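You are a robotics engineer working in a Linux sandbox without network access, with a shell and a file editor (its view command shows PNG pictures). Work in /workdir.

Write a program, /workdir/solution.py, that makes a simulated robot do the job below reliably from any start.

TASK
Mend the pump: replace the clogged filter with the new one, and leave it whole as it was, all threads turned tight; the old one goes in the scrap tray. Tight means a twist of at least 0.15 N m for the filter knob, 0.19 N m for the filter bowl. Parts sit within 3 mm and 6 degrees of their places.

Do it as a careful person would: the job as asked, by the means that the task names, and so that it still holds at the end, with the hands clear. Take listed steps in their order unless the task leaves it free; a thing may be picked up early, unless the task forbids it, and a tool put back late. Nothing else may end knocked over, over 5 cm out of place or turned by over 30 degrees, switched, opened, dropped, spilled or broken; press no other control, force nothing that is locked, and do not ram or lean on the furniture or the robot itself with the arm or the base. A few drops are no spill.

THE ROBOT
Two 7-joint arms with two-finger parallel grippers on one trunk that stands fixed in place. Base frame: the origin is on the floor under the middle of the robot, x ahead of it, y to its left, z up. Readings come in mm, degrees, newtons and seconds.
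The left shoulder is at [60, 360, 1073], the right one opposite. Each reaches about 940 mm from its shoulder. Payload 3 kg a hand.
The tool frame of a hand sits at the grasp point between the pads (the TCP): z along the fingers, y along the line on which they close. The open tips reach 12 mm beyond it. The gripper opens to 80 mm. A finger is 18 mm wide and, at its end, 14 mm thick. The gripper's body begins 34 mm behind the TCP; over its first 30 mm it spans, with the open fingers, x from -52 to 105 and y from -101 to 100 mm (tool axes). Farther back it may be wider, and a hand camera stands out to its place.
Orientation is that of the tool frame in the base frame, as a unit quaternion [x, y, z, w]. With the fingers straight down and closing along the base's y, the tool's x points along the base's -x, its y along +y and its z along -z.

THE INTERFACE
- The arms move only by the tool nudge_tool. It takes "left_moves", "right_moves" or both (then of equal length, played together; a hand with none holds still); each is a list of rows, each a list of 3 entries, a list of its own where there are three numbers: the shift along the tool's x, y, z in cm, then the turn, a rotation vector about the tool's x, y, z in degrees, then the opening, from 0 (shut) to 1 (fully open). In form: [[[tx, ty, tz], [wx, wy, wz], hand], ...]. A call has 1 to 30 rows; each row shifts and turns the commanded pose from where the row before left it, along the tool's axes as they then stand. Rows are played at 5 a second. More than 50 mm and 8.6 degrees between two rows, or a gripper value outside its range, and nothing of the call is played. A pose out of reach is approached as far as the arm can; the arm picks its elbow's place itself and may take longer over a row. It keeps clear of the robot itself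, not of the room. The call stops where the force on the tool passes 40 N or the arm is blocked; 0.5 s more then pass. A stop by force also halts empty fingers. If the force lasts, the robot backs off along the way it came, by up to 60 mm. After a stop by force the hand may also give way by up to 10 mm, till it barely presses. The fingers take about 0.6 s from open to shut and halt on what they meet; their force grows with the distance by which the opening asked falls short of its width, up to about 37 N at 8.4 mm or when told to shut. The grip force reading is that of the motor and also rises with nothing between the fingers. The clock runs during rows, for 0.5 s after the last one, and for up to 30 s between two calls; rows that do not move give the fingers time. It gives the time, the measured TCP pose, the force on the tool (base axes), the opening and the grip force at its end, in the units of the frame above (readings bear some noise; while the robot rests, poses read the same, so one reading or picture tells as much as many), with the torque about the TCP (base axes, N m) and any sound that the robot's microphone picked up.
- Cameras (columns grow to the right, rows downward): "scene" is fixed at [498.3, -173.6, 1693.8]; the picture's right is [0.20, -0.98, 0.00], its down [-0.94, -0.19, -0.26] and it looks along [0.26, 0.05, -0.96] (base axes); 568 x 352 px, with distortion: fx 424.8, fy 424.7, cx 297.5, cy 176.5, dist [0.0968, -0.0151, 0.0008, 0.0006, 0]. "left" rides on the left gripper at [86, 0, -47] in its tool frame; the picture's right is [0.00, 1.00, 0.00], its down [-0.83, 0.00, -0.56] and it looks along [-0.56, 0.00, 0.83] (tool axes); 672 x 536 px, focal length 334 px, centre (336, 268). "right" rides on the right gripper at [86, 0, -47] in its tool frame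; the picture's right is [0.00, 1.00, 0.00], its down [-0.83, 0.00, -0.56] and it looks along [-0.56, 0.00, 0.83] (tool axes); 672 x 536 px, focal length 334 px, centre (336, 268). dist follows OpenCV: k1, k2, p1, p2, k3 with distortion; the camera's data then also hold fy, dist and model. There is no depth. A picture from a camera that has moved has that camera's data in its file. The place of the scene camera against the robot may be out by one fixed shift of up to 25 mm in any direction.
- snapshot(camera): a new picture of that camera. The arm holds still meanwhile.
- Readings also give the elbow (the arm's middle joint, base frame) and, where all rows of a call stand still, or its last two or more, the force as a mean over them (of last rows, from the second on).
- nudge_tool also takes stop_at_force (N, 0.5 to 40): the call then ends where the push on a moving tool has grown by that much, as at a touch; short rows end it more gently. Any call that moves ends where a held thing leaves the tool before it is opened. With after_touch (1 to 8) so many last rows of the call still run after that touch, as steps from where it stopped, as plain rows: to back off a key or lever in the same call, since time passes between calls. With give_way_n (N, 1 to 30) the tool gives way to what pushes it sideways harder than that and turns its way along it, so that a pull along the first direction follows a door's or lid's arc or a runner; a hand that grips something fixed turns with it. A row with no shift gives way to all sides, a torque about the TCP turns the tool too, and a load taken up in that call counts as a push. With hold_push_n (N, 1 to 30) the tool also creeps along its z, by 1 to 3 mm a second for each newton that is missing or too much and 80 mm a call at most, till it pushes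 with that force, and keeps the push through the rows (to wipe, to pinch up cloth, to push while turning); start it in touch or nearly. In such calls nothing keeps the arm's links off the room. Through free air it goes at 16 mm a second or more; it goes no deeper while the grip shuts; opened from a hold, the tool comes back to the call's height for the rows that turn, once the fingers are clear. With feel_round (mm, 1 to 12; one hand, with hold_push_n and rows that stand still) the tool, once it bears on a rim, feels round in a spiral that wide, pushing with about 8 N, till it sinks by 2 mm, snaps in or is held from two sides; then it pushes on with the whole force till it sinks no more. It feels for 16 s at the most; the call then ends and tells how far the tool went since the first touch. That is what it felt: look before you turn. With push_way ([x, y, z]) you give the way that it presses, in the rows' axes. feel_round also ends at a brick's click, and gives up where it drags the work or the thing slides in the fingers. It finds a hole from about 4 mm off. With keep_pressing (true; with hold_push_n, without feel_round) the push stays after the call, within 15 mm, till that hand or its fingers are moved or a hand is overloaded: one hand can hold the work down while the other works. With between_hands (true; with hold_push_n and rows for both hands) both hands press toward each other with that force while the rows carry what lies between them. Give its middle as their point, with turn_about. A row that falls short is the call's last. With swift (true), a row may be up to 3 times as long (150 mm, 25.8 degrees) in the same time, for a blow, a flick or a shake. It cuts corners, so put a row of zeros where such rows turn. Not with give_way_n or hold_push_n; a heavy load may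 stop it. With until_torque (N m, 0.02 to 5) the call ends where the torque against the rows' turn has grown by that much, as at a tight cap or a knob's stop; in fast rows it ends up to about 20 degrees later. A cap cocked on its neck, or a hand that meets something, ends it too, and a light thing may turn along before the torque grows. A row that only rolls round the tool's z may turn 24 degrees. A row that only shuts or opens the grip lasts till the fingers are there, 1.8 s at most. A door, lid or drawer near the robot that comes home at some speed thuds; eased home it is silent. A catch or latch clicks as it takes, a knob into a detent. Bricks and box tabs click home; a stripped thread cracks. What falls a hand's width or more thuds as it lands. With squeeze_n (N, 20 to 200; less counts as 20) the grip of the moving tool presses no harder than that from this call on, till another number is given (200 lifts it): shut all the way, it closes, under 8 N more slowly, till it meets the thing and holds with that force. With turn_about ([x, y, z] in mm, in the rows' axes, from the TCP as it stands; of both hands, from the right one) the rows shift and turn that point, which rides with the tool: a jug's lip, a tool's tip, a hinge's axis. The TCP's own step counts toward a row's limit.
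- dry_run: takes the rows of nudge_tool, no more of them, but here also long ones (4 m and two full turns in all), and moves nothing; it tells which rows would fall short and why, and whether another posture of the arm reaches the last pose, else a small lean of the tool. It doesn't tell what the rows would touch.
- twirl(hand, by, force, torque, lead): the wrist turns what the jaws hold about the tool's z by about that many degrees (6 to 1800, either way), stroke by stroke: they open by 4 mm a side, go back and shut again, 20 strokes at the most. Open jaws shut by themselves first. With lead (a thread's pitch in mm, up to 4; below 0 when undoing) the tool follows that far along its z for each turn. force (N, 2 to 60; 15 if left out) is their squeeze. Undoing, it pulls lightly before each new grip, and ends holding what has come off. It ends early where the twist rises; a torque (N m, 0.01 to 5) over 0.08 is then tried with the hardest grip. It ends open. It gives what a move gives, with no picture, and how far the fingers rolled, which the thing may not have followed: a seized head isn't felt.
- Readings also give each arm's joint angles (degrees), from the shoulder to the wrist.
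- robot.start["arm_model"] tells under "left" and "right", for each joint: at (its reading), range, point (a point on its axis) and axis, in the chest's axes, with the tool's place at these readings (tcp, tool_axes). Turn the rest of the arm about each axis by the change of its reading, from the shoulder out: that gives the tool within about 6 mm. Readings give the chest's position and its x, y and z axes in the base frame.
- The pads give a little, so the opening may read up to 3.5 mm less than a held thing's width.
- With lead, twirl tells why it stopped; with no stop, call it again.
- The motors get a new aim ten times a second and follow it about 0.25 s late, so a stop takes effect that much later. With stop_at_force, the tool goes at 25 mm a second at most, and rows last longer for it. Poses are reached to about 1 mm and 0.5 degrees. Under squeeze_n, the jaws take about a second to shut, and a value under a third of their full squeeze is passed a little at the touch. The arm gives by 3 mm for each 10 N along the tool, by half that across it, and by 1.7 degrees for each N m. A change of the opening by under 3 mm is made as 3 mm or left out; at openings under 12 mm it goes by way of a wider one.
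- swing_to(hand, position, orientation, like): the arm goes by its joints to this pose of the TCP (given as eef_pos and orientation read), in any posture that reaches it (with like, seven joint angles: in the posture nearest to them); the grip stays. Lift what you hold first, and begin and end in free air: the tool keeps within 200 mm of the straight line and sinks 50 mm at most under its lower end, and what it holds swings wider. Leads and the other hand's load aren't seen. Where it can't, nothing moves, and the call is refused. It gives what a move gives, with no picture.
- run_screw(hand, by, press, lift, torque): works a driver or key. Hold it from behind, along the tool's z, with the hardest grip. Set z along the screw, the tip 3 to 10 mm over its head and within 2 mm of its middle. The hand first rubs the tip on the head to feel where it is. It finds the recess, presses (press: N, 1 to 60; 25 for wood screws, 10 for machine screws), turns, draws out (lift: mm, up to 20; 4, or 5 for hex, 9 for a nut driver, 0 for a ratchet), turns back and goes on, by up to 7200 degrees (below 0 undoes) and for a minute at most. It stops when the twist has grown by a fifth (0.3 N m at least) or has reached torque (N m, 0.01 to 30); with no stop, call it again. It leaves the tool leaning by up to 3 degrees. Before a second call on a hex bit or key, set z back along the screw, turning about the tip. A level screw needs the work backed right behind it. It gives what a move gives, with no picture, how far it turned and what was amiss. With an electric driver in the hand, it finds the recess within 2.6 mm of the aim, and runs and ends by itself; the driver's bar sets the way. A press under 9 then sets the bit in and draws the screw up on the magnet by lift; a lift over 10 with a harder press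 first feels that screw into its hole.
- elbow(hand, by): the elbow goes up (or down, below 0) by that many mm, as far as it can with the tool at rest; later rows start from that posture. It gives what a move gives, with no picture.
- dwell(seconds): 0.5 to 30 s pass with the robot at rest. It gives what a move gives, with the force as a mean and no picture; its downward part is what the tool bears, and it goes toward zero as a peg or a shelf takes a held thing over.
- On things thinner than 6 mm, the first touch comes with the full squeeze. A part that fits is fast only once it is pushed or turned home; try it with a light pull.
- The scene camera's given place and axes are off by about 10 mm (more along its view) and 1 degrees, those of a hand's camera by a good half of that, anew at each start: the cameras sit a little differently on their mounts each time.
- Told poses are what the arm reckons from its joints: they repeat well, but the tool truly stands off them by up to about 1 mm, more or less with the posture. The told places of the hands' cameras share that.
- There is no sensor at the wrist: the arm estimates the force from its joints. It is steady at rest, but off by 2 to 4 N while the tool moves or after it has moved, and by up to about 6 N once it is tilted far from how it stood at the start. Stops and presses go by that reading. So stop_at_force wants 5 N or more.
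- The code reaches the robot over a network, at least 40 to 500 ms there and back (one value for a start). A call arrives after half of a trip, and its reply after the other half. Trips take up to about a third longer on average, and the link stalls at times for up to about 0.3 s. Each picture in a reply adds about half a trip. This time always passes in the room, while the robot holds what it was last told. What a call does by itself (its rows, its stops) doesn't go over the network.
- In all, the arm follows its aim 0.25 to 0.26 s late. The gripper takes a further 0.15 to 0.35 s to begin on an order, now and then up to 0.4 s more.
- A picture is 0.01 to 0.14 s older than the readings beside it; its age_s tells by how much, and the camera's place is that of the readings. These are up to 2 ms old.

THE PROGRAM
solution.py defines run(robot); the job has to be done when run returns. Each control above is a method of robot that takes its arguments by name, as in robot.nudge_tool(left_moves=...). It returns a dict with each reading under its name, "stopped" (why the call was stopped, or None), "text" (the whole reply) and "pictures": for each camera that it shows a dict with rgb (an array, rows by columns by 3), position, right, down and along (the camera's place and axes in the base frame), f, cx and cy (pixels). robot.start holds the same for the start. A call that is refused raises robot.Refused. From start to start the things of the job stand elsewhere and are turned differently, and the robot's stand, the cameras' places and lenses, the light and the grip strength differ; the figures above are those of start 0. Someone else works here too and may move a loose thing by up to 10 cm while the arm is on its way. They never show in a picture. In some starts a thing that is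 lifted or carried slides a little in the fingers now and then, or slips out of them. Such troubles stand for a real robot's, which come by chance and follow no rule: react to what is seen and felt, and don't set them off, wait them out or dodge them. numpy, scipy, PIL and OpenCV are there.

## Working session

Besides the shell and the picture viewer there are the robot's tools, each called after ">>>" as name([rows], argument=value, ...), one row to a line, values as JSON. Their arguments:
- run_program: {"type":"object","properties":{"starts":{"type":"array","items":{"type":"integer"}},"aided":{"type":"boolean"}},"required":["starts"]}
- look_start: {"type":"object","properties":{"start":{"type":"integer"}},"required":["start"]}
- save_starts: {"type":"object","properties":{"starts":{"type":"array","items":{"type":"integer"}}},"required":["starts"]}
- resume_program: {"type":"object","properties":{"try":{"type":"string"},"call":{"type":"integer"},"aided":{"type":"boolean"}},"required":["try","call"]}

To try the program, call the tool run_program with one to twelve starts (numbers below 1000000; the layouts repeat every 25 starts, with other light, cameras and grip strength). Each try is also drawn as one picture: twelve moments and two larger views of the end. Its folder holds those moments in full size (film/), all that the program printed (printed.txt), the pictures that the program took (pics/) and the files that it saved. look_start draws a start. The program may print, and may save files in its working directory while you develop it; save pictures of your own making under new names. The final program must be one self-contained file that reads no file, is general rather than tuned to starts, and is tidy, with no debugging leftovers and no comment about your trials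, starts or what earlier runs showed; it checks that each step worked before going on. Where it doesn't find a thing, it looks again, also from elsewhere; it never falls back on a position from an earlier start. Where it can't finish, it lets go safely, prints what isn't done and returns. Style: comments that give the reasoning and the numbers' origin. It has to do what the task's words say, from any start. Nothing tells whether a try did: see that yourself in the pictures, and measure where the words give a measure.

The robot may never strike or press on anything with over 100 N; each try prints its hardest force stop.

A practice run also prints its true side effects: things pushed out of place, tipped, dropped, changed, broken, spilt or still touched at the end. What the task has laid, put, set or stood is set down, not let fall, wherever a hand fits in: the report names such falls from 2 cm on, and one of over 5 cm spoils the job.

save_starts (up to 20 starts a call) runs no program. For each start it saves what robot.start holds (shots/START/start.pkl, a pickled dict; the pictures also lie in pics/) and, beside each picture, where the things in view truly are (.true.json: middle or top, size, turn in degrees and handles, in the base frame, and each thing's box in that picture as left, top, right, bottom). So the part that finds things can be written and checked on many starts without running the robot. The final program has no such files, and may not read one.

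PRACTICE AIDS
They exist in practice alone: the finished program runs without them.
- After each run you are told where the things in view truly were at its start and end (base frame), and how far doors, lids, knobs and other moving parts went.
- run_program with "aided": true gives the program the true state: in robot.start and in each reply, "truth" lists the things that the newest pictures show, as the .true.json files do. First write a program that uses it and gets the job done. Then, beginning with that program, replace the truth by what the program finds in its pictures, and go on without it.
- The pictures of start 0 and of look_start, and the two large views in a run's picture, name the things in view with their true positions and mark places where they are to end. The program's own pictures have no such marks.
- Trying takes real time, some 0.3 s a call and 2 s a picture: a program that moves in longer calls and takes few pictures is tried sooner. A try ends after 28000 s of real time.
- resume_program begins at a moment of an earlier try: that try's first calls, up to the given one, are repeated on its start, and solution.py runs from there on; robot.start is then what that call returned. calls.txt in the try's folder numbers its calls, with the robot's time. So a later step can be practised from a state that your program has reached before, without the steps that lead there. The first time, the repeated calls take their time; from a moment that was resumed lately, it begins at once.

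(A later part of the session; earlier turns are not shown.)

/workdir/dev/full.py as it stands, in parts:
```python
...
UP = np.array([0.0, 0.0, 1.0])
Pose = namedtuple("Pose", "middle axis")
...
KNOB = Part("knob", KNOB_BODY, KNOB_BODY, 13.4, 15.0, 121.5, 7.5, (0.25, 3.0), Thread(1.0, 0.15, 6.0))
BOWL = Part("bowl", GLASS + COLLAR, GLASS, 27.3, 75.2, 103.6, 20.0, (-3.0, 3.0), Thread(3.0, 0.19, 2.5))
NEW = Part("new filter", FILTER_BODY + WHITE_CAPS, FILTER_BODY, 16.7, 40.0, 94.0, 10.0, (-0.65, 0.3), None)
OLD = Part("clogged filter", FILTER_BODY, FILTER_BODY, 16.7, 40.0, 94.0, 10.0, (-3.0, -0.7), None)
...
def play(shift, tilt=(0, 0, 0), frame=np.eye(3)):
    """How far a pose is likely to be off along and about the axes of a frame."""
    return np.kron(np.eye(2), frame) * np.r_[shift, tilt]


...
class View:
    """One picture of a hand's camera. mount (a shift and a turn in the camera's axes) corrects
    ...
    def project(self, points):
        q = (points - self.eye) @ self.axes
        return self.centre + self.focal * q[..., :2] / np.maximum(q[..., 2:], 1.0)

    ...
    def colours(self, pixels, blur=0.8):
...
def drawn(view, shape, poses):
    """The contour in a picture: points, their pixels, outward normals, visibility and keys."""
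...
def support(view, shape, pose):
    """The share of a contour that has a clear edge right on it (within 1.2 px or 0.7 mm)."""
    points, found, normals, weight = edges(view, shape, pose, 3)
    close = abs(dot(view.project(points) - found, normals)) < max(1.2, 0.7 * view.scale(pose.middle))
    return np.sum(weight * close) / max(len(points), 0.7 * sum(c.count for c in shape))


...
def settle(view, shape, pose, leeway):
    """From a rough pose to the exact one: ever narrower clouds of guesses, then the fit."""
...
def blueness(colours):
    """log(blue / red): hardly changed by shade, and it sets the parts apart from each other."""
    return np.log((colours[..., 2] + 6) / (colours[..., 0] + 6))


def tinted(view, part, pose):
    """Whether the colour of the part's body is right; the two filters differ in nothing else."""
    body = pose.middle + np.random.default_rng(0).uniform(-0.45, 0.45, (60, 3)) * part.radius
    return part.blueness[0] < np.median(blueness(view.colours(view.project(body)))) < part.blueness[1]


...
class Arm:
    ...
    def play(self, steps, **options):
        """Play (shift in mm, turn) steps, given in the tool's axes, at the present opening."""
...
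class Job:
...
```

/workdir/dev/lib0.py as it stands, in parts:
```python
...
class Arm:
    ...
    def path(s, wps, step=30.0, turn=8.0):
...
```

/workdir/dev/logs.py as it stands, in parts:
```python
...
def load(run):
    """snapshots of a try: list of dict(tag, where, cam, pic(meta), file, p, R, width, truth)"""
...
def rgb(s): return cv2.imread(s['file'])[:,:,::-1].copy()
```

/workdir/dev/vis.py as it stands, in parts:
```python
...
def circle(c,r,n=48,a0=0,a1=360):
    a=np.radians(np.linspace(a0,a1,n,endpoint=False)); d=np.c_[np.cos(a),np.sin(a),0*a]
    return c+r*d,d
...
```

```bash
cd /workdir; sed -n 1,420p dev/p4_job.py
```

```text
# ---------------------------------------------------------------- the job

# Places over the right arm's work area from which its camera takes in the table.
OUTLOOKS = [np.array(p, float) for p in ((590, -190, 1060), (560, -480, 1060), (560, 40, 1060), (700, -330, 1060))]
LEFT_REST = np.array([430.0, 380.0, 1100.0])  # in front of its own shoulder, out of the right arm's way
TRAVEL = 190.0  # height of the empty TCP over the table: 37 of air between fingertips and bowl
CARRY = 142.0  # height of a carried part's lowest point: 13 over the knob
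YAWS = (-85.0, 222.0)  # what the wrist's last joint allows
LEANS = (-25.0, 60.0)  # what the table allows at a low grip before camera or palm touch it
SURE, LIKELY = 0.75, 0.55  # support of a contour: parts reach 0.8 to 1, chance likenesses about 0.4
TRIES = 6


def cloud(part, pose):
    """Points all over a part's round side."""
    across = unit(np.cross(pose.axis, [0.6, 0.8, 0.1]))
    ring = turn(np.outer(np.arange(0, 360, 20), pose.axis)) @ across * part.radius
    return np.concatenate([pose.middle + ring + z * pose.axis for z in np.linspace(-0.5, 0.5, 9) * part.height])


def depth(part, axis):
    """How far a part's lowest point lies under its middle."""
    return abs(axis[2]) * part.height / 2 + np.hypot(*axis[:2]) * part.radius


def slant(held):
    """The lean of the hand at which a held part (its pose in the tool frame) is upright."""
    return np.degrees(np.arctan2(held.axis[0], -held.axis[2]))


def holding(held, middle, yaw, lean):
    """The stance that brings a held part's middle to that place."""
    return Stance(middle - facing(yaw, lean) @ held.middle, yaw, lean)


def in_hand(pose, stance):
    """A part's pose in the tool frame once the jaws have shut and centred it."""
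    tool = facing(stance.yaw, stance.lean)
    return Pose((pose.middle - stance.tcp) @ tool * [1, 0, 1], unit(pose.axis @ tool * [1, 0, 1]))


def lean_to_set_down(held):
    """Upright if the hand can lean that far, or to within 22 degrees: the parts only topple
    beyond 35. Otherwise on its side, from where the next grip can stand it up."""
    wanted = (slant(held) + 110) % 360 - 110
    if not LEANS[0] - 22 <= wanted <= LEANS[1] + 22:
        wanted -= 90 * np.sign(wanted)
    return float(np.clip(wanted, *LEANS))


class Job:
    def __init__(self, robot):
        self.robot, self.arm = robot, Arm(robot, "right")
        self.foot = self.heading = self.tray = None  # of the pump's stem, its case, and the scrap tray
        self.overviews = []
        self.places = {}  # where each part was last seen or left
        self.part = self.held = None  # what is in the hand, and its pose in the tool frame
        self.failed_grips = []

    # ------------------------------------------------------------ getting about

    def height(self, over_table):
        return self.foot[2] + over_table

    def safe_height(self, lean):
        """The height of the TCP at which the hand and its load clear everything on the table."""
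        if self.part is None:
            return self.height(TRAVEL - FINGERTIP + hand_drop(lean))
        tool = facing(0.0, lean)
        load = depth(self.part, tool @ self.held.axis) - (tool @ self.held.middle)[2]
        return self.height(CARRY + max(load, hand_drop(lean)))

    def rise(self):
        here = self.arm.stance
        if here.tcp[2] < self.safe_height(here.lean) - 3:
            self.arm.go(here._replace(tcp=np.r_[here.tcp[:2], self.safe_height(here.lean)]), stride=20)
        self.check_grip()

    def over(self, goal):
        """Go to the safe height above a stance (or to the stance itself, if that is higher)."""
        self.rise()
        self.arm.go(goal._replace(tcp=np.r_[goal.tcp[:2], max(goal.tcp[2], self.safe_height(goal.lean))]))
        self.check_grip()

    def obstacles(self, but=None):
        """Points on everything tall that the hand has to keep clear of."""
        x, y, z = np.mgrid[-PUMP_SHORT:PUMP_LONG:19j, -PUMP_SHORT:PUMP_SHORT:12j, 0:1:7j].reshape(3, -1, 1)
        case = x * level(self.heading) + y * level(self.heading + 90) + z * np.where(x > 55, GAUGE_TOP, PUMP_TOP) * UP
        flange = grid(74 * UP, 30, 7.5)
        stem = np.outer(np.linspace(74, STUD_TOP, 8), UP)
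        points = [self.foot + np.concatenate([case, flange, stem])]
        if self.tray is not None:
            points += [np.linspace(a, b, 20) + SCRAP_RIM * UP for a, b in zip(self.tray, np.roll(self.tray, 1, 0))]
        points += [cloud(part, pose) for part, pose in self.places.items() if part not in (but, self.part)]
        return np.concatenate(points)

    def first_in_reach(self, choices):
        """Of (cost, stance, ...) choices, the cheapest that the arm reaches with 5 mm to spare."""
        self.rise()
        for choice in sorted(choices, key=lambda c: c[0]):
            stance = choice[1]
            outward = unit(stance.tcp - SHOULDER)
            wrist = stance.tcp - 207 * facing(stance.yaw, stance.lean)[:, 2]
            # The flange of the wrist never gets farther than 830 from the shoulder: no need to ask.
            if np.linalg.norm(wrist - SHOULDER) < 830 and self.arm.reaches(stance._replace(tcp=stance.tcp + 5 * outward)):
                return choice[1:]
        raise Mishap("there is no clear way for the hand to get there")

    # ------------------------------------------------------------ the pump

    def find_pump(self):
        """Find the stem, the height of the table, and how the camera really sits on the hand."""
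        self.overviews = []
        for outlook in OUTLOOKS:
            self.arm.go(Stance(outlook, 0.0, 0.0))
            self.overviews.append(self.arm.look())
            ahead = [Pose(np.r_[outlook[:2] + [100, 0], z], UP) for z in range(640, 860, 25)]  # any usual table
            found = hunt(self.overviews[-1], WHOLE_STEM, ahead, 330, rise=12)
            if found and found[0][0] > 0.7:
                break
        else:
            raise Mishap("the pump is not to be seen")
        self.foot = found[0][1].middle
        views = self.overviews[-1:]

        # Seen from four sides, a wrong place of the camera turns with the hand while the stem
        # stays put; that sets the two apart. Only the height needs a touch.
        seen = []
        for yaw in (190.0, 100.0, -70.0, 0.0):
            self.over(Stance(self.foot + (TRAVEL + 10) * UP, yaw, 0.0))
            view = self.arm.look()
            found = hunt(view, WHOLE_STEM, [Pose(self.foot + z * UP, UP) for z in (-10, 10)], 35, rise=8, count=2)
            if found and found[0][0] > LIKELY:
                seen.append((view, found[0][1].middle))
        if len(seen) < 3:
            raise Mishap("the pump's stem is not to be made out")
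        terms = np.vstack([np.c_[np.eye(3)[:, :2], -view.told_axes] for view, _ in seen])
        solved = np.linalg.lstsq(terms, np.concatenate([at - self.foot * UP for _, at in seen]), rcond=None)[0]
        self.foot[:2] = solved[:2]
        table = self.feel_top(BOWL, 25.0) - BOWL.seat - BOWL.height / 2
        self.arm.mount[:3] += solved[2:] + seen[0][0].told_axes.T @ UP * (table - self.foot[2])
        self.foot[2] = table

        # A hand camera sits off by some 5 mm and half a degree. The far view is added last, as
        # its edges only come within reach once the turn of the camera is roughly known.
        near = [view for view, _ in seen]
        for some in (near, near + views):
            pose = fit(some, WHOLE_STEM, Pose(self.foot, UP), play((2, 2, 0)), mount_play=np.repeat([5.0, 0.5], 3))
            self.foot = pose.middle
        if np.median([support(view, WHOLE_STEM, pose) for view in near]) < 0.65:
            self.arm.mount[:] = 0
            raise Mishap("the views of the pump do not agree")
        self.places = {part: Pose(self.foot + part.seat * UP, UP) for part in (BOWL, KNOB, OLD)}
        self.survey(self.overviews)

    def survey(self, views=()):
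        """Take stock from above: the lie of the pump and the scrap tray, and the free table."""
        self.overviews = list(views)
        for outlook in OUTLOOKS[len(views):2]:
            self.over(Stance(outlook, 0.0, 0.0))
            self.overviews.append(self.arm.look())
        central = min(self.overviews, key=lambda view: apart(view.tcp, self.foot))
        self.heading = pump_heading(central, self.foot)
        self.note_tray(central)

    def note_tray(self, view):
        rim = scrap_rim(view, self.foot[2])
        if rim is not None:
            self.tray = rim
        return rim is not None

    def note_stem(self, view, reach):
        """Update the stem from its flange, the one piece that shows whatever is on it."""
        for quality, pose in hunt(view, FLANGE, [Pose(self.foot, UP)], reach, rise=0.3):
            ring = pose.middle + PUMP_TOP * UP + 38 * unit(grid(0, 1, 0.25) + 1e-3 * (view.eye - pose.middle) * [1, 1, 0])
            on_white = np.median(blueness(view.colours(view.project(ring)))) > -0.45
            if quality > 0.8 and on_white:
                shift = (pose.middle - self.foot) * [1, 1, 0]
                self.places = {part: Pose(at.middle + shift, at.axis) if self.mounted(part, at) else at
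                               for part, at in self.places.items()}
                self.foot = self.foot + shift
                return True
        return False

    def visit_stem(self, yaw=0.0):
        """Hover right over the stem, wherever it now stands, and give the view from there."""
        before = self.foot
        for attempt in range(TRIES):
            self.over(Stance(self.foot, yaw, 0.0))
            view = self.arm.look()
            if not (self.note_stem(view, 10) or self.note_stem(view, 140)):
                self.over(Stance(OUTLOOKS[attempt % len(OUTLOOKS)], 0.0, 0.0))
                self.note_stem(self.arm.look(), 300)
            elif apart(self.foot, before) > 25:
                before = self.foot
                self.survey()
            elif apart(self.foot, self.arm.tcp) < 8:
                return view
        raise Mishap("the pump's stem is not to be seen")

    def mounted(self, part, pose):
        """Whether a part sits on the stem, home or not."""
        return apart(pose.middle, self.foot) < 8 and pose.axis[2] > 0.97 and pose.middle[2] > self.height(part.seat - 5)

    def on_stem(self, view, part):
        """The pose of a part on the stem, or None if the view does not show it there."""
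        guesses = [settle(view, part.mounted_shape, Pose(self.foot + (part.seat + z) * UP, UP), play((0.4, 0.4, 2)))
                   for z in (0, THREAD_LENGTH)]
        pose = max(guesses, key=lambda guess: support(view, part.mounted_shape, guess))
        return pose if support(view, part.mounted_shape, pose) > LIKELY and tinted(view, part, pose) else None

    def feel_top(self, part, margin):
        """The height of the top of a part on the stem, by a light touch of the shut fingers."""
        expected = self.height(part.seat + part.height / 2 + FINGERTIP)
        self.over(Stance(self.foot, 0.0, 0.0))
        self.arm.jaws(0)
        self.arm.go(Stance(np.r_[self.foot[:2], expected + margin], 0.0, 0.0), within=1.0, stride=15)
        touched = self.arm.feel(-2 * margin * UP)
        top = self.arm.tcp[2] - FINGERTIP
        self.arm.opening = 80.0
        self.arm.go(self.arm.stance._replace(tcp=self.arm.tcp + 15 * UP), stride=5)
        self.rise()
        if not touched:
            raise Mishap(f"the {part.name} is not to be felt on the pump")
        return top

    # ------------------------------------------------------------ finding loose parts

    def pick_out(self, view, part, around, reach):
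        """The pose of a loose part in a view, or None. It may stand or lie on the table, in a
        tray or on the pump; the rarer and costlier ways are only tried if need be."""
        ends = [UP, -UP] if part.thread else [UP]
        sides = [level(heading) for heading in range(0, 360 if part.thread else 180, 15)]
        best = (LIKELY, None)
        for floor, axes, tilt in product_of_lies(ends, sides):
            lies = [Pose(np.r_[around[:2], self.height(floor + depth(part, axis))], axis) for axis in axes]
            for quality, pose in hunt(view, part.shape, lies, reach, tilt, rise=1.5, count=5):
                if quality > best[0] and self.on_case(pose.middle) == (floor == PUMP_TOP) and tinted(view, part, pose):
                    best = (quality, pose)
            if best[0] > SURE:
                break
        return best[1]

    def on_case(self, point):
        along, across = (point - self.foot) @ level(self.heading), (point - self.foot) @ level(self.heading + 90)
        return -PUMP_SHORT < along < PUMP_LONG and abs(across) < PUMP_SHORT

    def find(self, part):
        """Look for a part where it was last, then from the side, then all over the table."""
        last = self.places.pop(part, None)
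        stations = [Stance(outlook, yaw, 0.0) for yaw in (0.0, 150.0) for outlook in OUTLOOKS]
        if last is not None:
            if apart(last.middle, self.foot) < 60:
                pose = self.on_stem(self.visit_stem(), part)
                if pose:
                    return self.places.setdefault(part, pose)
            spot = SHOULDER + unit((last.middle - SHOULDER) * [1, 1, 0]) * min(apart(last.middle, SHOULDER), 740)
            stations[:0] = [Stance(np.r_[spot[:2], self.height(TRAVEL + z)], yaw, 0.0) for z, yaw in ((10, 0.0), (50, 160.0))]
        for station in stations:
            self.over(station)
            pose = self.pick_out(self.arm.look(), part, station.tcp + 40 * level(station.yaw), 330)
            if pose:
                return self.places.setdefault(part, pose)
        if last is not None:
            self.places[part] = last
        raise Mishap(f"the {part.name} is not to be seen")

    # ------------------------------------------------------------ gripping and setting down

    def grips(self, part, pose):
        """All clear ways to take a loose part, as (cost, stance, pose with its axis toward the
        end that will be up). The pads always close on the round side."""
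        points, floor = self.obstacles(but=part), pose.middle[2] - depth(part, pose.axis)
        lying = abs(pose.axis[2]) < 0.7
        heading = np.degrees(np.arctan2(pose.axis[1], pose.axis[0]))
        yaws = heading + np.arange(-180, 361, 180) if lying else np.arange(-75, 215, 15)
        for yaw, lean in product(yaws[(yaws > YAWS[0]) & (yaws < YAWS[1])], (0.0, -12.0, -22.0, 15.0, 30.0)):
            # A filter has no top of its own: its end toward the camera is the one that can be raised.
            axis = pose.axis if part.thread else pose.axis * np.sign(pose.axis @ (-level(yaw) if lying else UP))
            tcp = pose.middle + (part.grip * axis + 6 * UP if lying else part.grip * UP)
            stance = Stance(np.r_[tcp[:2], max(tcp[2], floor + 2.5 + hand_drop(lean))], float(yaw), lean)
            gap = clearance(stance, 2 * part.radius + 24, points)
            if gap > 2 and stance.tcp[2] < tcp[2] + 4:
                held = in_hand(Pose(pose.middle, axis), stance)
                awry = 0 if part is OLD else abs((slant(held) - lean_to_set_down(held) + 180) % 360 - 180)
                failures = sum(abs(yaw - failed) < 20 for failed in self.failed_grips)
                cost = awry + abs(lean) / 2 + abs(yaw) / 50 + 2 * max(0, 12 - gap) + 40 * failures
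                yield cost, stance, Pose(pose.middle, axis)

    def pick_up(self, part, pose):
        """Come down over a loose part and take it, once two looks in a row agree on its place."""
        self.arm.opening = min(80.0, 2 * part.radius + 24)
        for _ in range(TRIES):
            stance, pose = self.first_in_reach(self.grips(part, pose))
            hover = stance._replace(tcp=stance.tcp + 50 * UP)
            if apart(self.arm.tcp, hover.tcp) > 3 or abs(self.arm.stance.yaw - hover.yaw) > 3:
                self.over(hover)
            self.arm.go(hover, within=1.0, stride=25)
            view = self.arm.look()
            lying = abs(pose.axis[2]) < 0.7
            now = settle(view, part.shape, pose, play((3, 3, 1), (2, 2, 5) if lying else (0, 0, 0)))
            if support(view, part.shape, now) > LIKELY and apart(now.middle, pose.middle) < 4:
                break
            pose = self.find(part)
        else:
            raise Mishap(f"the {part.name} does not keep still")
        self.places[part] = now
        self.failed_grips.append(stance.yaw)
        stance = stance._replace(tcp=stance.tcp + now.middle - pose.middle)
        self.arm.go(stance._replace(tcp=stance.tcp + 40 * UP), within=0.6)
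        self.take(part, now, stance)
        self.failed_grips = []

    def take(self, part, pose, stance):
        """Feel down round a part to the given stance and shut the jaws on it."""
        if self.arm.feel(stance.tcp - self.arm.tcp) and self.arm.tcp[2] > stance.tcp[2] + 2.5:
            raise Mishap(f"the fingers came down on something at the {part.name}")
        self.arm.jaws(0)
        self.part, self.held = part, in_hand(pose, self.arm.stance)
        self.check_grip()

    def check_grip(self):
        """The pads give, so the opening reads up to 3.5 under the width of what they hold."""
        if self.part is not None and not -4.5 < self.arm.read("width") - 2 * self.part.radius < 3:
            raise Mishap(f"the {self.part.name} is not in the fingers")

    def note_held(self, view):
        """Follow a slide in the fingers. One view tells little about a shift along its own line
        of sight, so the known pose is kept unless another fits clearly better."""
        tool, shape = self.arm.tool, self.part.shape
        known = Pose(self.arm.tcp + tool @ self.held.middle, tool @ self.held.axis)
        still, slid = (settle(view, shape, known, play(shift, tilt, tool))
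                       for shift, tilt in (((0.5, 0.3, 0.4), (0.5, 0.7, 0)), ((3, 0.3, 3), (0.5, 5, 0))))
        best = slid if support(view, shape, slid) > max(support(view, shape, still) + 0.1, LIKELY) else still
        self.held = Pose((best.middle - self.arm.tcp) @ tool, best.axis @ tool)

    def held_pose(self):
        return Pose(self.arm.tcp + self.arm.tool @ self.held.middle, self.arm.tool @ self.held.axis)

    def let_go(self):
        """Open the jaws by 9 a side and note where the part is left."""
        self.places[self.part] = self.held_pose()
        opening, self.part = max(2 * self.part.radius, float(self.arm.read("width"))) + 18, None
        self.arm.jaws(min(80.0, opening))

    def landing(self, middle, floor, yaw, lean):
        """The stance at which the held part meets a level floor at that place, or gets as near
        to it as the hand's own corners allow."""
        low = depth(self.part, facing(yaw, lean) @ self.held.axis)
        stance = holding(self.held, np.r_[middle[:2], floor + low], yaw, lean)
        return stance._replace(tcp=np.r_[stance.tcp[:2], max(stance.tcp[2], floor + hand_drop(lean) + 3)])

    def set_down(self, stance):
        """Lower the held part until it touches, let go, and draw back along the fingers."""
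        self.over(stance)
        self.arm.go(stance._replace(tcp=stance.tcp + 22 * UP), stride=25)
        self.check_grip()
        spare = np.clip(stance.tcp[2] - self.height(hand_drop(stance.lean) + 3), 0, 10)
        touched = self.arm.feel((stance.tcp[2] - spare - self.arm.tcp[2]) * UP)
        if spare > 6 and not touched:
            raise Mishap("there is nothing there to stand it on")
        self.let_go()
        self.arm.go(stance._replace(tcp=self.arm.tcp - 40 * self.arm.tool[:, 2]), stride=12)

    def park(self):
        """Stand the held part on free table near the pump, well in from any edge."""
        lean = lean_to_set_down(self.held)
        spots = grid(np.r_[SHOULDER[:2] + [550, 0], self.foot[2]], 420, 6)
        taken = spots[~bare_table(self.overviews, spots)]
        spots = grid(np.r_[SHOULDER[:2] + [550, 0], self.foot[2]], 300, 20)
        spots = spots[(apart(spots, SHOULDER) > 430) & (apart(spots, SHOULDER) < 700)]
        room = np.array([apart(taken, spot).min() for spot in spots])
        points, choices = self.obstacles(), []
        for spot, free in zip(spots[room > 45], room[room > 45]):
            for rank, yaw in enumerate((0.0, 180.0) if lean < 20 else (90.0, -70.0, 130.0)):
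                stance = self.landing(spot, self.foot[2], yaw, lean)
                if clearance(stance, 80.0, points) > 25 and apart(points, spot).min() > 80:
                    choices.append((apart(spot, self.foot) - 3 * min(free, 85) + 60 * rank, stance))
        self.set_down(self.first_in_reach(choices)[0])

    def fetch(self, part, pose):
        """Get a loose part upright into the hand; one that lies takes a second or third grip."""
        for _ in range(TRIES):
            self.pick_up(part, pose)
            if abs(slant(self.held)) < 8:
                return
            self.park()
            pose = self.find(part)
        raise Mishap(f"the {part.name} will not stand")

    # ------------------------------------------------------------ work on the stem

    def straddle(self, part, view):
        """Bring the open jaws round a part on the stem, exactly on the stem's axis: turning
        about any other line would drag the pump along."""
        pose = self.on_stem(view, part)
        if pose is None:
            raise Mishap(f"the {part.name} is not on the pump")
        self.places[part] = pose
        stance = self.arm.stance._replace(tcp=np.r_[self.foot[:2], pose.middle[2] + part.grip], lean=0.0)
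        self.arm.opening = min(80.0, 2 * part.radius + 20)
        self.arm.go(stance._replace(tcp=np.r_[self.foot[:2], pose.middle[2] + part.height / 2 + 20]), within=0.5, stride=15)
        self.take(part, pose, stance)
        self.arm.go(stance, within=0.6)

    def twirl(self, part, way):
        """A minute of strokes on (way 1) or off (-1) the thread. The squeeze is light, so that
        the pads slip before the pump is turned."""
        self.part = None
        stopped = self.arm.call("twirl", hand=self.arm.side, by=1800 * way, force=18, lead=way * part.thread.pitch,
                                **({"torque": part.thread.tight} if way > 0 else {}))
        self.arm.opening = float(self.arm.read("width"))
        return stopped

    def open_up(self, part):
        self.part = None
        self.arm.jaws(min(80.0, 2 * part.radius + 18))

    def draw_off(self, part):
```

```bash
cd /workdir; sed -n '421,$p' dev/p4_job.py; cat dev/log_tail.py dev/logs.py dev/mk.sh
```

```text
        """Lift the held part off the stem; False, with the jaws open, if it is still fast."""
        if self.arm.feel(12 * UP):
            self.open_up(part)
            return False
        self.rise()
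        return True

    def unscrew(self, part):
        """Undo a part and lift it off."""
        for attempt in range(TRIES):
            self.straddle(part, self.visit_stem())
            above = self.places[part].middle[2] - self.height(part.seat)
            if above > THREAD_LENGTH - 1:
                if self.draw_off(part):
                    return
                continue_from = self.arm.tcp
            elif above < 1.5:
                self.arm.roll(-40)  # a tight thread wants the hardest grip for its first 20 or so
            held = self.held
            if "come off" in self.twirl(part, -1):
                self.arm.jaws(0)
                self.part, self.held = part, held
                if self.draw_off(part):
                    return
            self.open_up(part)
        raise Mishap(f"the {part.name} does not come off")

    def lower_onto_stem(self):
        """Line the held part up over the stem, lower it as far as it goes by itself, let go."""
        part = self.part
        rest = part.seat + (THREAD_LENGTH if part.thread else 0)
        hover = CARRY + part.height / 2
        for _ in range(TRIES):
            stance = holding(self.held, self.foot + hover * UP, 0.0, slant(self.held))
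            if apart(self.arm.tcp, stance.tcp) > 10:
                self.over(stance)
            self.arm.go(stance, within=0.6)
            self.check_grip()
            view = self.arm.look()
            self.note_held(view)
            if not self.note_stem(view, 10):
                self.visit_stem()
            elif apart(self.held_pose().middle, self.foot) < 3 and abs(slant(self.held) - stance.lean) < 3:
                break
        else:
            raise Mishap(f"the {part.name} cannot be lined up")
        lean = slant(self.held)
        self.arm.go(holding(self.held, self.foot + (hover - 6) * UP, 0.0, lean), within=0.4)
        self.arm.feel(holding(self.held, self.foot + (rest - 8) * UP, 0.0, lean).tcp - self.arm.tcp)
        for _ in range(2):
            if self.held_pose().middle[2] > self.height(rest + 1.5):  # it stands on a rim or on the stud's tip
                self.arm.play([((0, 0, 0), (0, 0, 0))] * 3, hold_push_n=8, feel_round=4)
        self.check_grip()
        if self.held_pose().middle[2] > self.height(rest + 2.5) and self.draw_off(part):
            raise Mishap(f"the {part.name} does not go onto the stem")
        if self.part:
            self.let_go()

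    def screw_home(self, part):
        """Run a part down its thread until the twist rises and a touch finds it at its seat."""
        for _ in range(TRIES):
            self.straddle(part, self.visit_stem())
            twist_rose = self.twirl(part, 1)
            self.open_up(part)
            if twist_rose and self.feel_top(part, 10.0) < self.height(part.seat + part.height / 2 + 1.0):
                return
        raise Mishap(f"the {part.name} does not run down its thread")

    def tighten(self, part):
        """Turn in small steps until the twist, read at rest, is twice what the task asks. That
        covers the error of the reading and is half of what would turn the whole pump."""
        self.straddle(part, self.visit_stem(yaw=120.0))
        twists = []
        while len(twists) < 30 and (len(twists) < 2 or np.mean(twists[-2:]) < 2 * part.thread.tight):
            self.arm.roll(part.thread.stride)
            twists.append(self.arm.read("torque")[2])
        self.open_up(part)
        self.rise()
        print(part.name, np.round(twists, 2))
        if np.mean(np.sort(twists)[-2:]) < 1.5 * part.thread.tight:
            raise Mishap(f"the {part.name} does not get tight")

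    # ------------------------------------------------------------ the steps

    def take_off(self, part):
        """Take a threaded part off and stand it aside. One that has fallen clear stays where it
        is until it is needed."""
        pose = self.find(part)
        if self.mounted(part, pose):
            self.unscrew(part)
        elif apart(pose.middle, self.foot) < 150:
            self.pick_up(part, pose)
        else:
            return
        self.park()

    def in_tray(self, point):
        return cv2.pointPolygonTest(self.tray[:, :2].astype(np.float32), tuple(map(float, point[:2])), True)

    def find_tray(self):
        stations = [Stance(outlook, yaw, 0.0) for yaw in (0.0, 60.0) for outlook in OUTLOOKS]
        if self.tray is not None:
            way = self.tray.mean(0) - SHOULDER
            near = SHOULDER + unit(way * [1, 1, 0]) * min(apart(way, [0, 0]) - 90, 730)
            stations.insert(0, Stance(np.r_[near[:2], self.height(TRAVEL + 20)], np.degrees(np.arctan2(way[1], way[0])), 0.0))
        for station in stations:
            self.over(station)
            view = self.arm.look()
            if self.note_tray(view):
                return view
        raise Mishap("the scrap tray is not to be seen")

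    def scrap(self):
        pose = self.find(OLD)
        if self.tray is not None and self.in_tray(pose.middle) > 10:
            return
        if self.mounted(OLD, pose):
            self.straddle(OLD, self.visit_stem())
            if not self.draw_off(OLD):
                raise Mishap("the clogged filter is stuck")
        else:
            self.pick_up(OLD, pose)
        self.find_tray()
        way = self.tray.mean(0) - SHOULDER
        outward, points, choices = np.degrees(np.arctan2(way[1], way[0])), self.obstacles(), []
        for spot in grid(self.tray.mean(0), 45, 15):
            # The tray is at the end of the arm's reach; leaning the fingers outward adds to that.
            for (yaw, sign), lean in product(((outward, -1), (outward + 180, 1), (outward - 30, -1)), (0, 10, 20, 30, 40)):
                stance = self.landing(spot, self.height(TRAY_FLOOR), yaw, sign * lean)
                gap, inside = clearance(stance, 2 * OLD.radius + 18, points), self.in_tray(spot)
                if gap > 5 and inside > 38 and yaw < YAWS[1]:
                    choices.append((lean + abs(yaw) / 20 - inside / 2 - min(gap, 15), stance))
        self.set_down(self.first_in_reach(choices)[0])
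        pose = self.pick_out(self.find_tray(), OLD, self.tray.mean(0), 100)
        if pose is None or self.in_tray(pose.middle) < 10:
            raise Mishap("the clogged filter is not to be seen in the tray")
        self.places[OLD] = pose

    def put_on(self, part):
        pose = self.find(part)
        if not self.mounted(part, pose):
            self.fetch(part, pose)
            self.lower_onto_stem()
        if part.thread:
            self.screw_home(part)
            self.tighten(part)
        pose = self.on_stem(self.visit_stem(), part)
        if pose is None or pose.middle[2] > self.height(part.seat + 2.5):
            raise Mishap(f"the {part.name} is not in its seat")

    def recover(self):
        """After a mishap: note where a lost part fell, put down one still held, and get clear."""
        self.arm.call("dwell", seconds=1.5)
        if self.part is not None:
            self.places[self.part] = self.held_pose()
            try:
                self.check_grip()
                if apart(self.arm.tcp, self.foot) > 10 or self.draw_off(self.part):
                    self.park()
            except Mishap:
                self.part = None
        self.part = None
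        self.arm.jaws(max(self.arm.opening, min(80.0, self.arm.read("width") + 18)))
        if self.foot is not None:
            self.rise()

    def attempt(self, what, step, *arguments):
        for _ in range(TRIES):
            try:
                step(*arguments)
                return True
            except (Mishap, self.robot.Refused) as trouble:
                print(f"Trying to {what}: {trouble}.")
            try:
                self.recover()
            except (Mishap, self.robot.Refused) as trouble:
                print(f"Getting clear: {trouble}.")
        return False


def product_of_lies(ends, sides):
    for floor in (TRAY_FLOOR / 2, PUMP_TOP):
        yield floor, ends, (0, 0, 0)
        yield floor, sides, (2, 2, 5)


def run(robot):
    job = Job(robot)
    steps = [("move the left arm aside", Arm(robot, "left").go, Stance(LEFT_REST, 0.0, 0.0), 20.0),
             ("find the pump", job.find_pump),
             ("take the bowl off", job.take_off, BOWL),
             ("take the knob off", job.take_off, KNOB),
             ("put the clogged filter in the scrap tray", job.scrap),
             ("put the new filter on", job.put_on, NEW),
             ("screw the knob on tight", job.put_on, KNOB),
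             ("screw the bowl on tight", job.put_on, BOWL)]
    for number, step in enumerate(steps):
        if not job.attempt(*step):
            print("Not done: " + "; ".join(what for what, *_ in steps[number:]) + ".")
            return
    job.over(Stance(OUTLOOKS[0], 0.0, 0.0))
    print("Done: the filter is changed, and knob and bowl are tight.")


# ---- development harness ----
import pickle as _pickle, sys as _sys, time as _time
_INJECT = globals().get('_INJECT')
class _Logged:
    def __init__(self, robot):
        self._r = robot; self.start = robot.start; self.Refused = robot.Refused
        self.log = [('start', {}, self._strip(robot.start))]
    @staticmethod
    def _strip(rep):
        out = {k: v for k, v in rep.items() if k != 'pictures'}
        out['pictures'] = {c: {k: v for k, v in p.items() if k != 'rgb'} for c, p in rep.get('pictures', {}).items()}
        return out
    def __getattr__(self, name):
        def call(**kw):
            f = _sys._getframe(1); names = []; job = None
            while f is not None and f.f_code.co_name not in ('run',):
                names.append(f.f_code.co_name); me = f.f_locals.get('self')
                if type(me).__name__ == 'Job': job = me
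                f = f.f_back
            rep = getattr(self._r, name)(**kw)
            if _INJECT: rep = _INJECT(self._r, name, kw, rep, job, names) or rep
            kw = dict(kw); kw['_where'] = '<'.join(names); kw['_tag'] = '<'.join(n for n in names if n not in ('call', 'play', 'look', 'attempt')); kw['_cpu'] = _time.process_time()
            if job is not None:
                kw['_job'] = dict(foot=None if job.foot is None else job.foot.copy(), heading=job.heading, tray=job.tray, mount=job.arm.mount.copy(), part=job.part and job.part.name,
                                  held=job.held and tuple(job.held), places={p.name: tuple(v) for p, v in job.places.items()})
            self.log.append((name, kw, self._strip(rep)))
            return rep
        return call
_run = run
def run(robot):
    w = _Logged(robot)
    try:
        _run(w)
    finally:
        _pickle.dump(w.log, open('log.pkl', 'wb'))
import pickle,glob,cv2,numpy as np,os
from scipy.spatial.transform import Rotation as Rot
def load(run):
    """snapshots of a try: list of dict(tag, where, cam, pic(meta), file, p, R, width, truth)"""
    log=pickle.load(open(f'{run}/log.pkl','rb'))
    files=sorted(f for f in glob.glob(f'{run}/pics/*.png') if not os.path.basename(f).startswith('000_'))
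    files.sort(key=lambda f:int(os.path.basename(f).split('_')[0]))
    out=[];last=log[0][2];k=0
    for i,(name,kw,rep) in enumerate(log):
        if 'clock' in rep: last=rep
        if name=='snapshot':
            cam=kw['camera']; side='left' if cam=='left' else 'right'
            out.append(dict(i=i,tag=kw.get('_tag'),where=kw.get('_where'),cam=cam,pic=rep['pictures'][cam],file=files[k],p=np.array(last[side+'_eef_pos']),R=Rot.from_quat(last[side+'_orientation']).as_matrix(),width=last[side+'_width'],truth={t['name']:t for t in rep.get('truth') or []},run=run)); k+=1
    assert k==len(files),(k,len(files))
    return log,out
def rgb(s): return cv2.imread(s['file'])[:,:,::-1].copy()
#!/bin/sh
cd /workdir
cat dev/p1_head.py dev/p2_vis.py > dev/V.py
[ -f dev/p4_job.py ] && cat dev/p1_head.py dev/p2_vis.py dev/p3_arm.py dev/p4_job.py > dev/full.py
exit 0
```

```bash
cd /workdir; cat > dev/trace.py <<'EOF'
import pickle,sys,numpy as np
from scipy.spatial.transform import Rotation as Rot
np.set_printoptions(precision=1,suppress=True,linewidth=200)
run=sys.argv[1]; a=int(sys.argv[2]) if len(sys.argv)>2 else 0; b=int(sys.argv[3]) if len(sys.argv)>3 else 10**9
log=pickle.load(open(f'{run}/log.pkl','rb'))
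prev=None;dry=0
for i,(name,kw,rep) in enumerate(log):
    if i<a or i>b: continue
    if name=='dry_run':
        dry+=1; ok='every row is in reach' in rep['text']
        if ok: print(i,'dry x%d'%dry,'OK'); dry=0
        continue
    if dry: print('   dry x%d all fail'%dry); dry=0
    tag=kw.get('_tag','')
    s=f"{i} {name[:5]} {tag[:70]}"
    if 'right_eef_pos' in rep:
        R=Rot.from_quat(rep['right_orientation']).as_matrix()
        yaw=np.degrees(np.arctan2(-R[0,1],R[1,1])); tilt=np.degrees(np.arccos(-R[2,2]))
        s+=f" t={rep['clock']:.0f} p={np.array(rep['right_eef_pos'])} y={yaw:.0f} l={tilt:.0f} w={rep['right_width']:.1f}"
    if rep.get('stopped'): s+=' STOP '+rep['stopped'][:60]
    print(s)
EOF
python3 dev/trace.py runs/017_start0 | tail -n 90 | cut -c1-190; cat runs/017_start0/printed.txt
```

```text
65 nudge feel<take<straddle<unscrew<take_off t=227 p=[ 705.2 -163.9  870.8] y=-0 l=0 w=45.1
66 nudge jaws<take<straddle<unscrew<take_off t=228 p=[ 705.6 -163.5  871.3] y=-0 l=0 w=26.2
67 nudge go<straddle<unscrew<take_off t=230 p=[ 705.7 -163.4  871.3] y=-0 l=0 w=26.2
68 nudge go<straddle<unscrew<take_off t=231 p=[ 705.7 -163.5  871.3] y=-0 l=0 w=26.2
69 nudge go<straddle<unscrew<take_off t=232 p=[ 706.1 -163.5  871.1] y=-0 l=nan w=26.2
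70 twirl twirl<unscrew<take_off t=298 p=[ 705.5 -163.4  874.8] y=-130 l=1 w=41.3
71 nudge jaws<open_up<unscrew<take_off t=300 p=[ 705.5 -163.4  874.7] y=-130 l=1 w=44.4
72 nudge go<rise<over<visit_stem<unscrew<take_off t=301 p=[ 705.7 -164.2  929.6] y=-130 l=0 w=44.4
73 nudge go<over<visit_stem<unscrew<take_off t=308 p=[ 705.7 -164.4  930.1] y=-0 l=0 w=44.4
74 snaps visit_stem<unscrew<take_off
75 nudge go<straddle<unscrew<take_off t=310 p=[ 706.4 -162.5  892.5] y=0 l=0 w=47.2
76 nudge go<straddle<unscrew<take_off t=311 p=[ 706.8 -163.5  893.9] y=-0 l=0 w=47.2
77 nudge go<straddle<unscrew<take_off t=312 p=[ 705.5 -163.7  894. ] y=0 l=0 w=47.2
78 nudge feel<take<straddle<unscrew<take_off t=314 p=[ 705.7 -163.4  873.2] y=0 l=0 w=47.2
79 nudge jaws<take<straddle<unscrew<take_off t=315 p=[ 705.7 -163.6  873.4] y=0 l=0 w=26.9
80 nudge go<straddle<unscrew<take_off t=316 p=[ 705.7 -163.6  873.4] y=-0 l=0 w=26.9
81 twirl twirl<unscrew<take_off t=339 p=[ 706.2 -163.   879.5] y=-130 l=1 w=27.3 STOP it has come off its thread and is still held
82 nudge jaws<unscrew<take_off t=340 p=[ 706.2 -163.   879.4] y=-130 l=1 w=26.9
83 nudge feel<draw_off<unscrew<take_off t=342 p=[ 705.8 -162.5  892.1] y=-130 l=0 w=26.9
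84 nudge go<rise<draw_off<unscrew<take_off t=343 p=[ 706.1 -162.5  896.2] y=-130 l=0 w=26.9
85 dry x1 OK
86 nudge go<over<set_down<park<take_off t=350 p=[ 609.5 -340.3  896.7] y=0 l=0 w=26.9
87 nudge go<set_down<park<take_off t=352 p=[ 608.2 -340.1  776. ] y=-0 l=0 w=26.9
88 nudge feel<set_down<park<take_off t=354 p=[ 608.9 -339.4  755.1] y=-0 l=0 w=26.9
89 nudge jaws<let_go<set_down<park<take_off t=355 p=[ 608.9 -339.4  755.2] y=-0 l=0 w=44.8
90 nudge go<set_down<park<take_off t=357 p=[ 608.5 -339.1  794.7] y=-0 l=0 w=44.8
91 nudge go<rise<over<visit_stem<find<scrap t=359 p=[ 608.7 -339.8  930.5] y=-0 l=0 w=44.8
92 nudge go<over<visit_stem<find<scrap t=361 p=[ 705.4 -163.   930. ] y=0 l=0 w=44.8
93 snaps visit_stem<find<scrap
94 nudge go<over<find<scrap t=363 p=[ 706.8 -163.9  939.5] y=-0 l=0 w=44.8
95 snaps find<scrap
96 nudge go<over<find<scrap t=371 p=[ 706.2 -163.9  980. ] y=161 l=0 w=44.8
97 snaps find<scrap
98 nudge go<over<find<scrap t=381 p=[ 590.  -189.7 1060. ] y=-0 l=0 w=44.8
99 snaps find<scrap
100 dwell recover t=388 p=[ 590.2 -189.8 1059.9] y=-0 l=0 w=44.8
101 nudge jaws<recover t=389 p=[ 590.2 -189.7 1059.9] y=-0 l=0 w=63.0
102 nudge go<over<visit_stem<find<scrap t=391 p=[ 706.3 -164.   929.7] y=-0 l=0 w=63.0
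103 snaps visit_stem<find<scrap
104 nudge go<over<find<scrap t=393 p=[ 695.1 -167.9  938.8] y=-0 l=0 w=63.0
105 snaps find<scrap
106 nudge go<over<find<scrap t=402 p=[ 695.  -168.2  978.6] y=160 l=0 w=63.0
107 snaps find<scrap
108 nudge go<over<find<scrap t=411 p=[ 591.2 -190.1 1061.1] y=-0 l=0 w=63.0
109 snaps find<scrap
110 nudge go<over<find<scrap t=418 p=[ 560.3 -480.  1062. ] y=0 l=0 w=63.0
111 snaps find<scrap
112 dwell recover t=424 p=[ 560.5 -479.5 1062. ] y=0 l=0 w=63.0
113 nudge jaws<recover t=426 p=[ 560.4 -479.5 1062. ] y=0 l=0 w=79.8
114 nudge go<over<visit_stem<find<scrap t=429 p=[ 706.1 -163.8  928.6] y=0 l=0 w=79.8
115 snaps visit_stem<find<scrap
116 nudge go<over<find<scrap t=430 p=[ 706.9 -172.1  940.8] y=0 l=0 w=79.8
117 snaps find<scrap
118 dwell recover t=437 p=[ 707.  -172.2  940.7] y=0 l=0 w=79.8
119 nudge jaws<recover t=438 p=[ 707.  -172.2  940.7] y=0 l=0 w=79.8
120 nudge go<over<visit_stem<find<scrap t=439 p=[ 706.9 -164.4  929.6] y=-0 l=0 w=79.8
121 snaps visit_stem<find<scrap
122 nudge go<over<find<scrap t=440 p=[ 703.6 -167.7  939.6] y=0 l=0 w=79.8
123 snaps find<scrap
124 nudge go<over<find<scrap t=449 p=[ 704.5 -167.3  979.2] y=160 l=0 w=79.8
125 snaps find<scrap
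126 nudge go<over<find<scrap t=458 p=[ 588.7 -189.6 1059. ] y=-0 l=0 w=79.8
127 snaps find<scrap
128 nudge go<over<find<scrap t=466 p=[ 562.1 -480.7 1059.8] y=0 l=0 w=79.8
129 snaps find<scrap
130 dwell recover t=472 p=[ 562.1 -480.8 1059.6] y=0 l=0 w=79.8
131 nudge jaws<recover t=473 p=[ 562.1 -480.8 1059.6] y=0 l=0 w=79.8
132 nudge go<over<visit_stem<find<scrap t=476 p=[ 704.9 -163.2  928.8] y=0 l=0 w=79.8
133 snaps visit_stem<find<scrap
134 nudge go<over<find<scrap t=478 p=[ 707.6 -172.7  940.1] y=-0 l=0 w=79.8
135 snaps find<scrap
136 nudge go<over<find<scrap t=487 p=[ 707.9 -172.8  980.4] y=160 l=0 w=79.8
137 snaps find<scrap
138 nudge go<over<find<scrap t=496 p=[ 589.5 -189.9 1060. ] y=-0 l=0 w=79.8
139 snaps find<scrap
140 dwell recover t=502 p=[ 589.5 -189.8 1060. ] y=0 l=0 w=79.8
141 nudge jaws<recover t=503 p=[ 589.6 -189.9 1060. ] y=0 l=0 w=79.8
142 nudge go<over<visit_stem<find<scrap t=505 p=[ 705.9 -163.8  929.2] y=0 l=0 w=79.8
143 snaps visit_stem<find<scrap
144 nudge go<over<find<scrap t=507 p=[ 695.8 -168.5  938.8] y=-0 l=0 w=79.8
145 snaps find<scrap
146 nudge go<over<find<scrap t=516 p=[ 696.4 -169.4  979. ] y=160 l=0 w=79.8
147 snaps find<scrap
148 nudge go<over<find<scrap t=525 p=[ 589.8 -189.1 1060.8] y=-1 l=0 w=79.8
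149 snaps find<scrap
150 nudge go<over<find<scrap t=532 p=[ 562.6 -479.3 1060.2] y=0 l=0 w=79.8
151 nudge go<over<find<scrap t=533 p=[ 560.3 -480.2 1060.1] y=0 l=0 w=79.8
152 snaps find<scrap
153 dwell recover t=540 p=[ 560.3 -480.1 1060.1] y=0 l=0 w=79.8
154 nudge jaws<recover t=542 p=[ 560.3 -480.1 1060.1] y=0 l=0 w=79.8
Trying to put the clogged filter in the scrap tray: there is no clear way for the hand to get there.
Trying to put the clogged filter in the scrap tray: there is no clear way for the hand to get there.
Trying to put the clogged filter in the scrap tray: there is no clear way for the hand to get there.
Trying to put the clogged filter in the scrap tray: there is no clear way for the hand to get there.
Trying to put the clogged filter in the scrap tray: there is no clear way for the hand to get there.
Trying to put the clogged filter in the scrap tray: there is no clear way for the hand to get there.
Not done: put the clogged filter in the scrap tray; put the new filter on; screw the knob on tight; screw the bowl on tight./workdir/dev/trace.py:18: RuntimeWarning: invalid value encountered in arccos
  yaw=np.degrees(np.arctan2(-R[0,1],R[1,1])); tilt=np.degrees(np.arccos(-R[2,2]))
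```

```bash
cd /workdir; cat dev/t1.py dev/show.py; cat > dev/dbg.py <<'EOF'
"""rebuild a View + Job state from a logged snapshot"""
import sys; sys.path.insert(0,'/workdir/dev')
import numpy as np, cv2
import full as F
from full import *
from logs import load, rgb
np.set_printoptions(precision=2,suppress=True,linewidth=200)
PARTS={p.name:p for p in (KNOB,BOWL,NEW,OLD)}
class Dummy:
    start={}
def state(log,s):
    j=log[s['i']][1].get('_job')
    job=Job(Dummy())
    job.foot=None if j['foot'] is None else j['foot'].copy(); job.heading=j['heading']; job.tray=j['tray']; job.arm.mount[:]=j['mount']
    job.part=PARTS.get(j['part']); job.held=j['held'] and Pose(*j['held']); job.places={PARTS[k]:Pose(*v) for k,v in j['places'].items()}
    pic=dict(s['pic']); pic['rgb']=rgb(s)
    v=View(pic,job.arm.mount,s['p'],s['R'],s['width'])
    return job,v
def at(run,i):
    log,snaps=load(run)
    s=[s for s in snaps if s['i']==i][0]
    return (*state(log,s),s)
def overlay(v,items,around=None,half=110,zoom=4):
    img=np.clip(v.rgb,0,255).astype(np.uint8)
    c=v.project(around if around is not None else items[0][1].middle)
    x0,y0=int(c[0])-half,int(c[1])-half
    pad=cv2.copyMakeBorder(img,1000,1000,1000,1000,cv2.BORDER_CONSTANT)
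    crop=cv2.resize(pad[y0+1000:y0+1000+2*half,x0+1000:x0+1000+2*half],None,fx=zoom,fy=zoom,interpolation=cv2.INTER_CUBIC)
    cols=[(255,0,0),(0,255,0),(255,255,0),(0,255,255),(255,0,255)]
    for k,(shape,pose) in enumerate(items):
        pts,px,n,shown,keys=drawn(v,shape,pose)
        for p in px[shown]:
            cv2.circle(crop,(int((p[0]-x0+0.5)*zoom),int((p[1]-y0+0.5)*zoom)),2,cols[k%5],-1)
    return crop
def save(imgs,cols=3,name='/tmp/m.png'):
    h=max(i.shape[0] for i in imgs); w=max(i.shape[1] for i in imgs)
    rows=(len(imgs)+cols-1)//cols
    out=np.zeros((rows*h,min(cols,len(imgs))*w,3),np.uint8)
    for k,i in enumerate(imgs): out[k//cols*h:k//cols*h+i.shape[0],k%cols*w:k%cols*w+i.shape[1]]=i
    cv2.imwrite(name,out[:,:,::-1])
EOF
cat > /tmp/a.py <<'EOF'
from dbg import *
job,v,s=at('runs/017_start0',93)
print(job.foot,{k:np.array(t.get('middle',t.get('top'))) for k,t in s['truth'].items()})
ims=[]
for z in (0,6):
    p=settle(v,OLD.mounted_shape,Pose(job.foot+(OLD.seat+z)*UP,UP),play((.4,.4,2)))
    print(p,support(v,OLD.mounted_shape,p),tinted(v,OLD,p))
    body = p.middle + np.random.default_rng(0).uniform(-0.45, 0.45, (60, 3)) * 16.7
    print(np.median(blueness(v.colours(v.project(body)))))
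    ims.append(overlay(v,[(OLD.mounted_shape,p)],half=80,zoom=5))
save(ims)
EOF
PYTHONPATH=dev python3 /tmp/a.py
```

```text
import sys,time,glob; sys.path.insert(0,'/workdir/dev')
from V import *; from logs import *
def view(s,m): return View(dict(s['pic'],rgb=rgb(s)),m,s['p'],s['R'],s['width'])
if __name__=='__main__':
  for run in sorted(glob.glob('runs/014*')):
    S=load(run)[1]; s=S[0]; m=np.zeros(6); v=view(s,m); t=time.time()
    T=np.array(s['truth']['filter knob']['centre'])-[0,0,121.5]
    r=hunt(v,WHOLE_STEM,[Pose(np.array([700,-190,z]),UP) for z in range(640,860,25)],330,rise=12,count=4)
    print(run,round(time.time()-t,1),[(round(q,2),np.round(p.middle-T).tolist()) for q,p in r])
import sys,pickle; sys.path.insert(0,'/workdir/dev')
from t1 import *
def draw(v,items,half=(240,280),z=2):
    im=np.ascontiguousarray((255*(v.rgb/255)**0.7).astype(np.uint8)[:,:,::-1])
    im=cv2.resize(im,None,fx=z,fy=z,interpolation=cv2.INTER_CUBIC); us=[]
    for shape,pose in items:
        P,q,n,w=edges(v,shape,pose,3); u=v.project(P); us.append(u)
        for a,b,ww in zip(u,q,w):
            cv2.circle(im,tuple(np.round((a+.5)*z-.5).astype(int)),1,(0,255,0),-1)
            if ww>0.3: cv2.circle(im,tuple(np.round((b+.5)*z-.5).astype(int)),1,(0,0,255),-1)
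    us=np.vstack(us+[np.zeros((0,2))]); us=us if len(us) else np.array([[336,268.]]); c=((us.min(0)+us.max(0))*z/2).astype(int); im=cv2.copyMakeBorder(im,600,600,600,600,0); c+=600
    return im[c[1]-half[1]:c[1]+half[1],c[0]-half[0]:c[0]+half[0]].copy()
def sheet(ims,cols,f='/tmp/m.png'):
    while len(ims)%cols: ims.append(np.zeros_like(ims[0]))
    cv2.imwrite(f,np.vstack([np.hstack(ims[i:i+cols]) for i in range(0,len(ims),cols)]))
if __name__=='__main__':
    M=pickle.load(open('dev/mounts3.pkl','rb')); out=[]
    for run,tag in [('runs/013_start9','carried filter bowl'),('runs/013_start1','low filter bowl'),('runs/013_start1','parked filter bowl'),('runs/011_start15','parked filter bowl')]:
        s=[s for s in load(run)[1] if s['tag']==tag][-1]; v=view(s,M[run]); T=np.array(s['truth']['filter bowl']['centre'])
        p=settle(v,BOWL.shape,Pose(T,UP),play((2,2,2),(2,2,0))); print(np.round(p.middle-T,1),angle(p.axis,UP),support(v,BOWL.shape,p))
        out.append(draw(v,[(BOWL.shape,p)],(250,330)))
    sheet(out,4)Traceback (most recent call last):
  File "/tmp/a.py", line 1, in <module>
    from dbg import *
  File "/workdir/dev/dbg.py", line 3, in <module>
    import numpy as np, cv2
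ModuleNotFoundError: No module named 'cv2'
```

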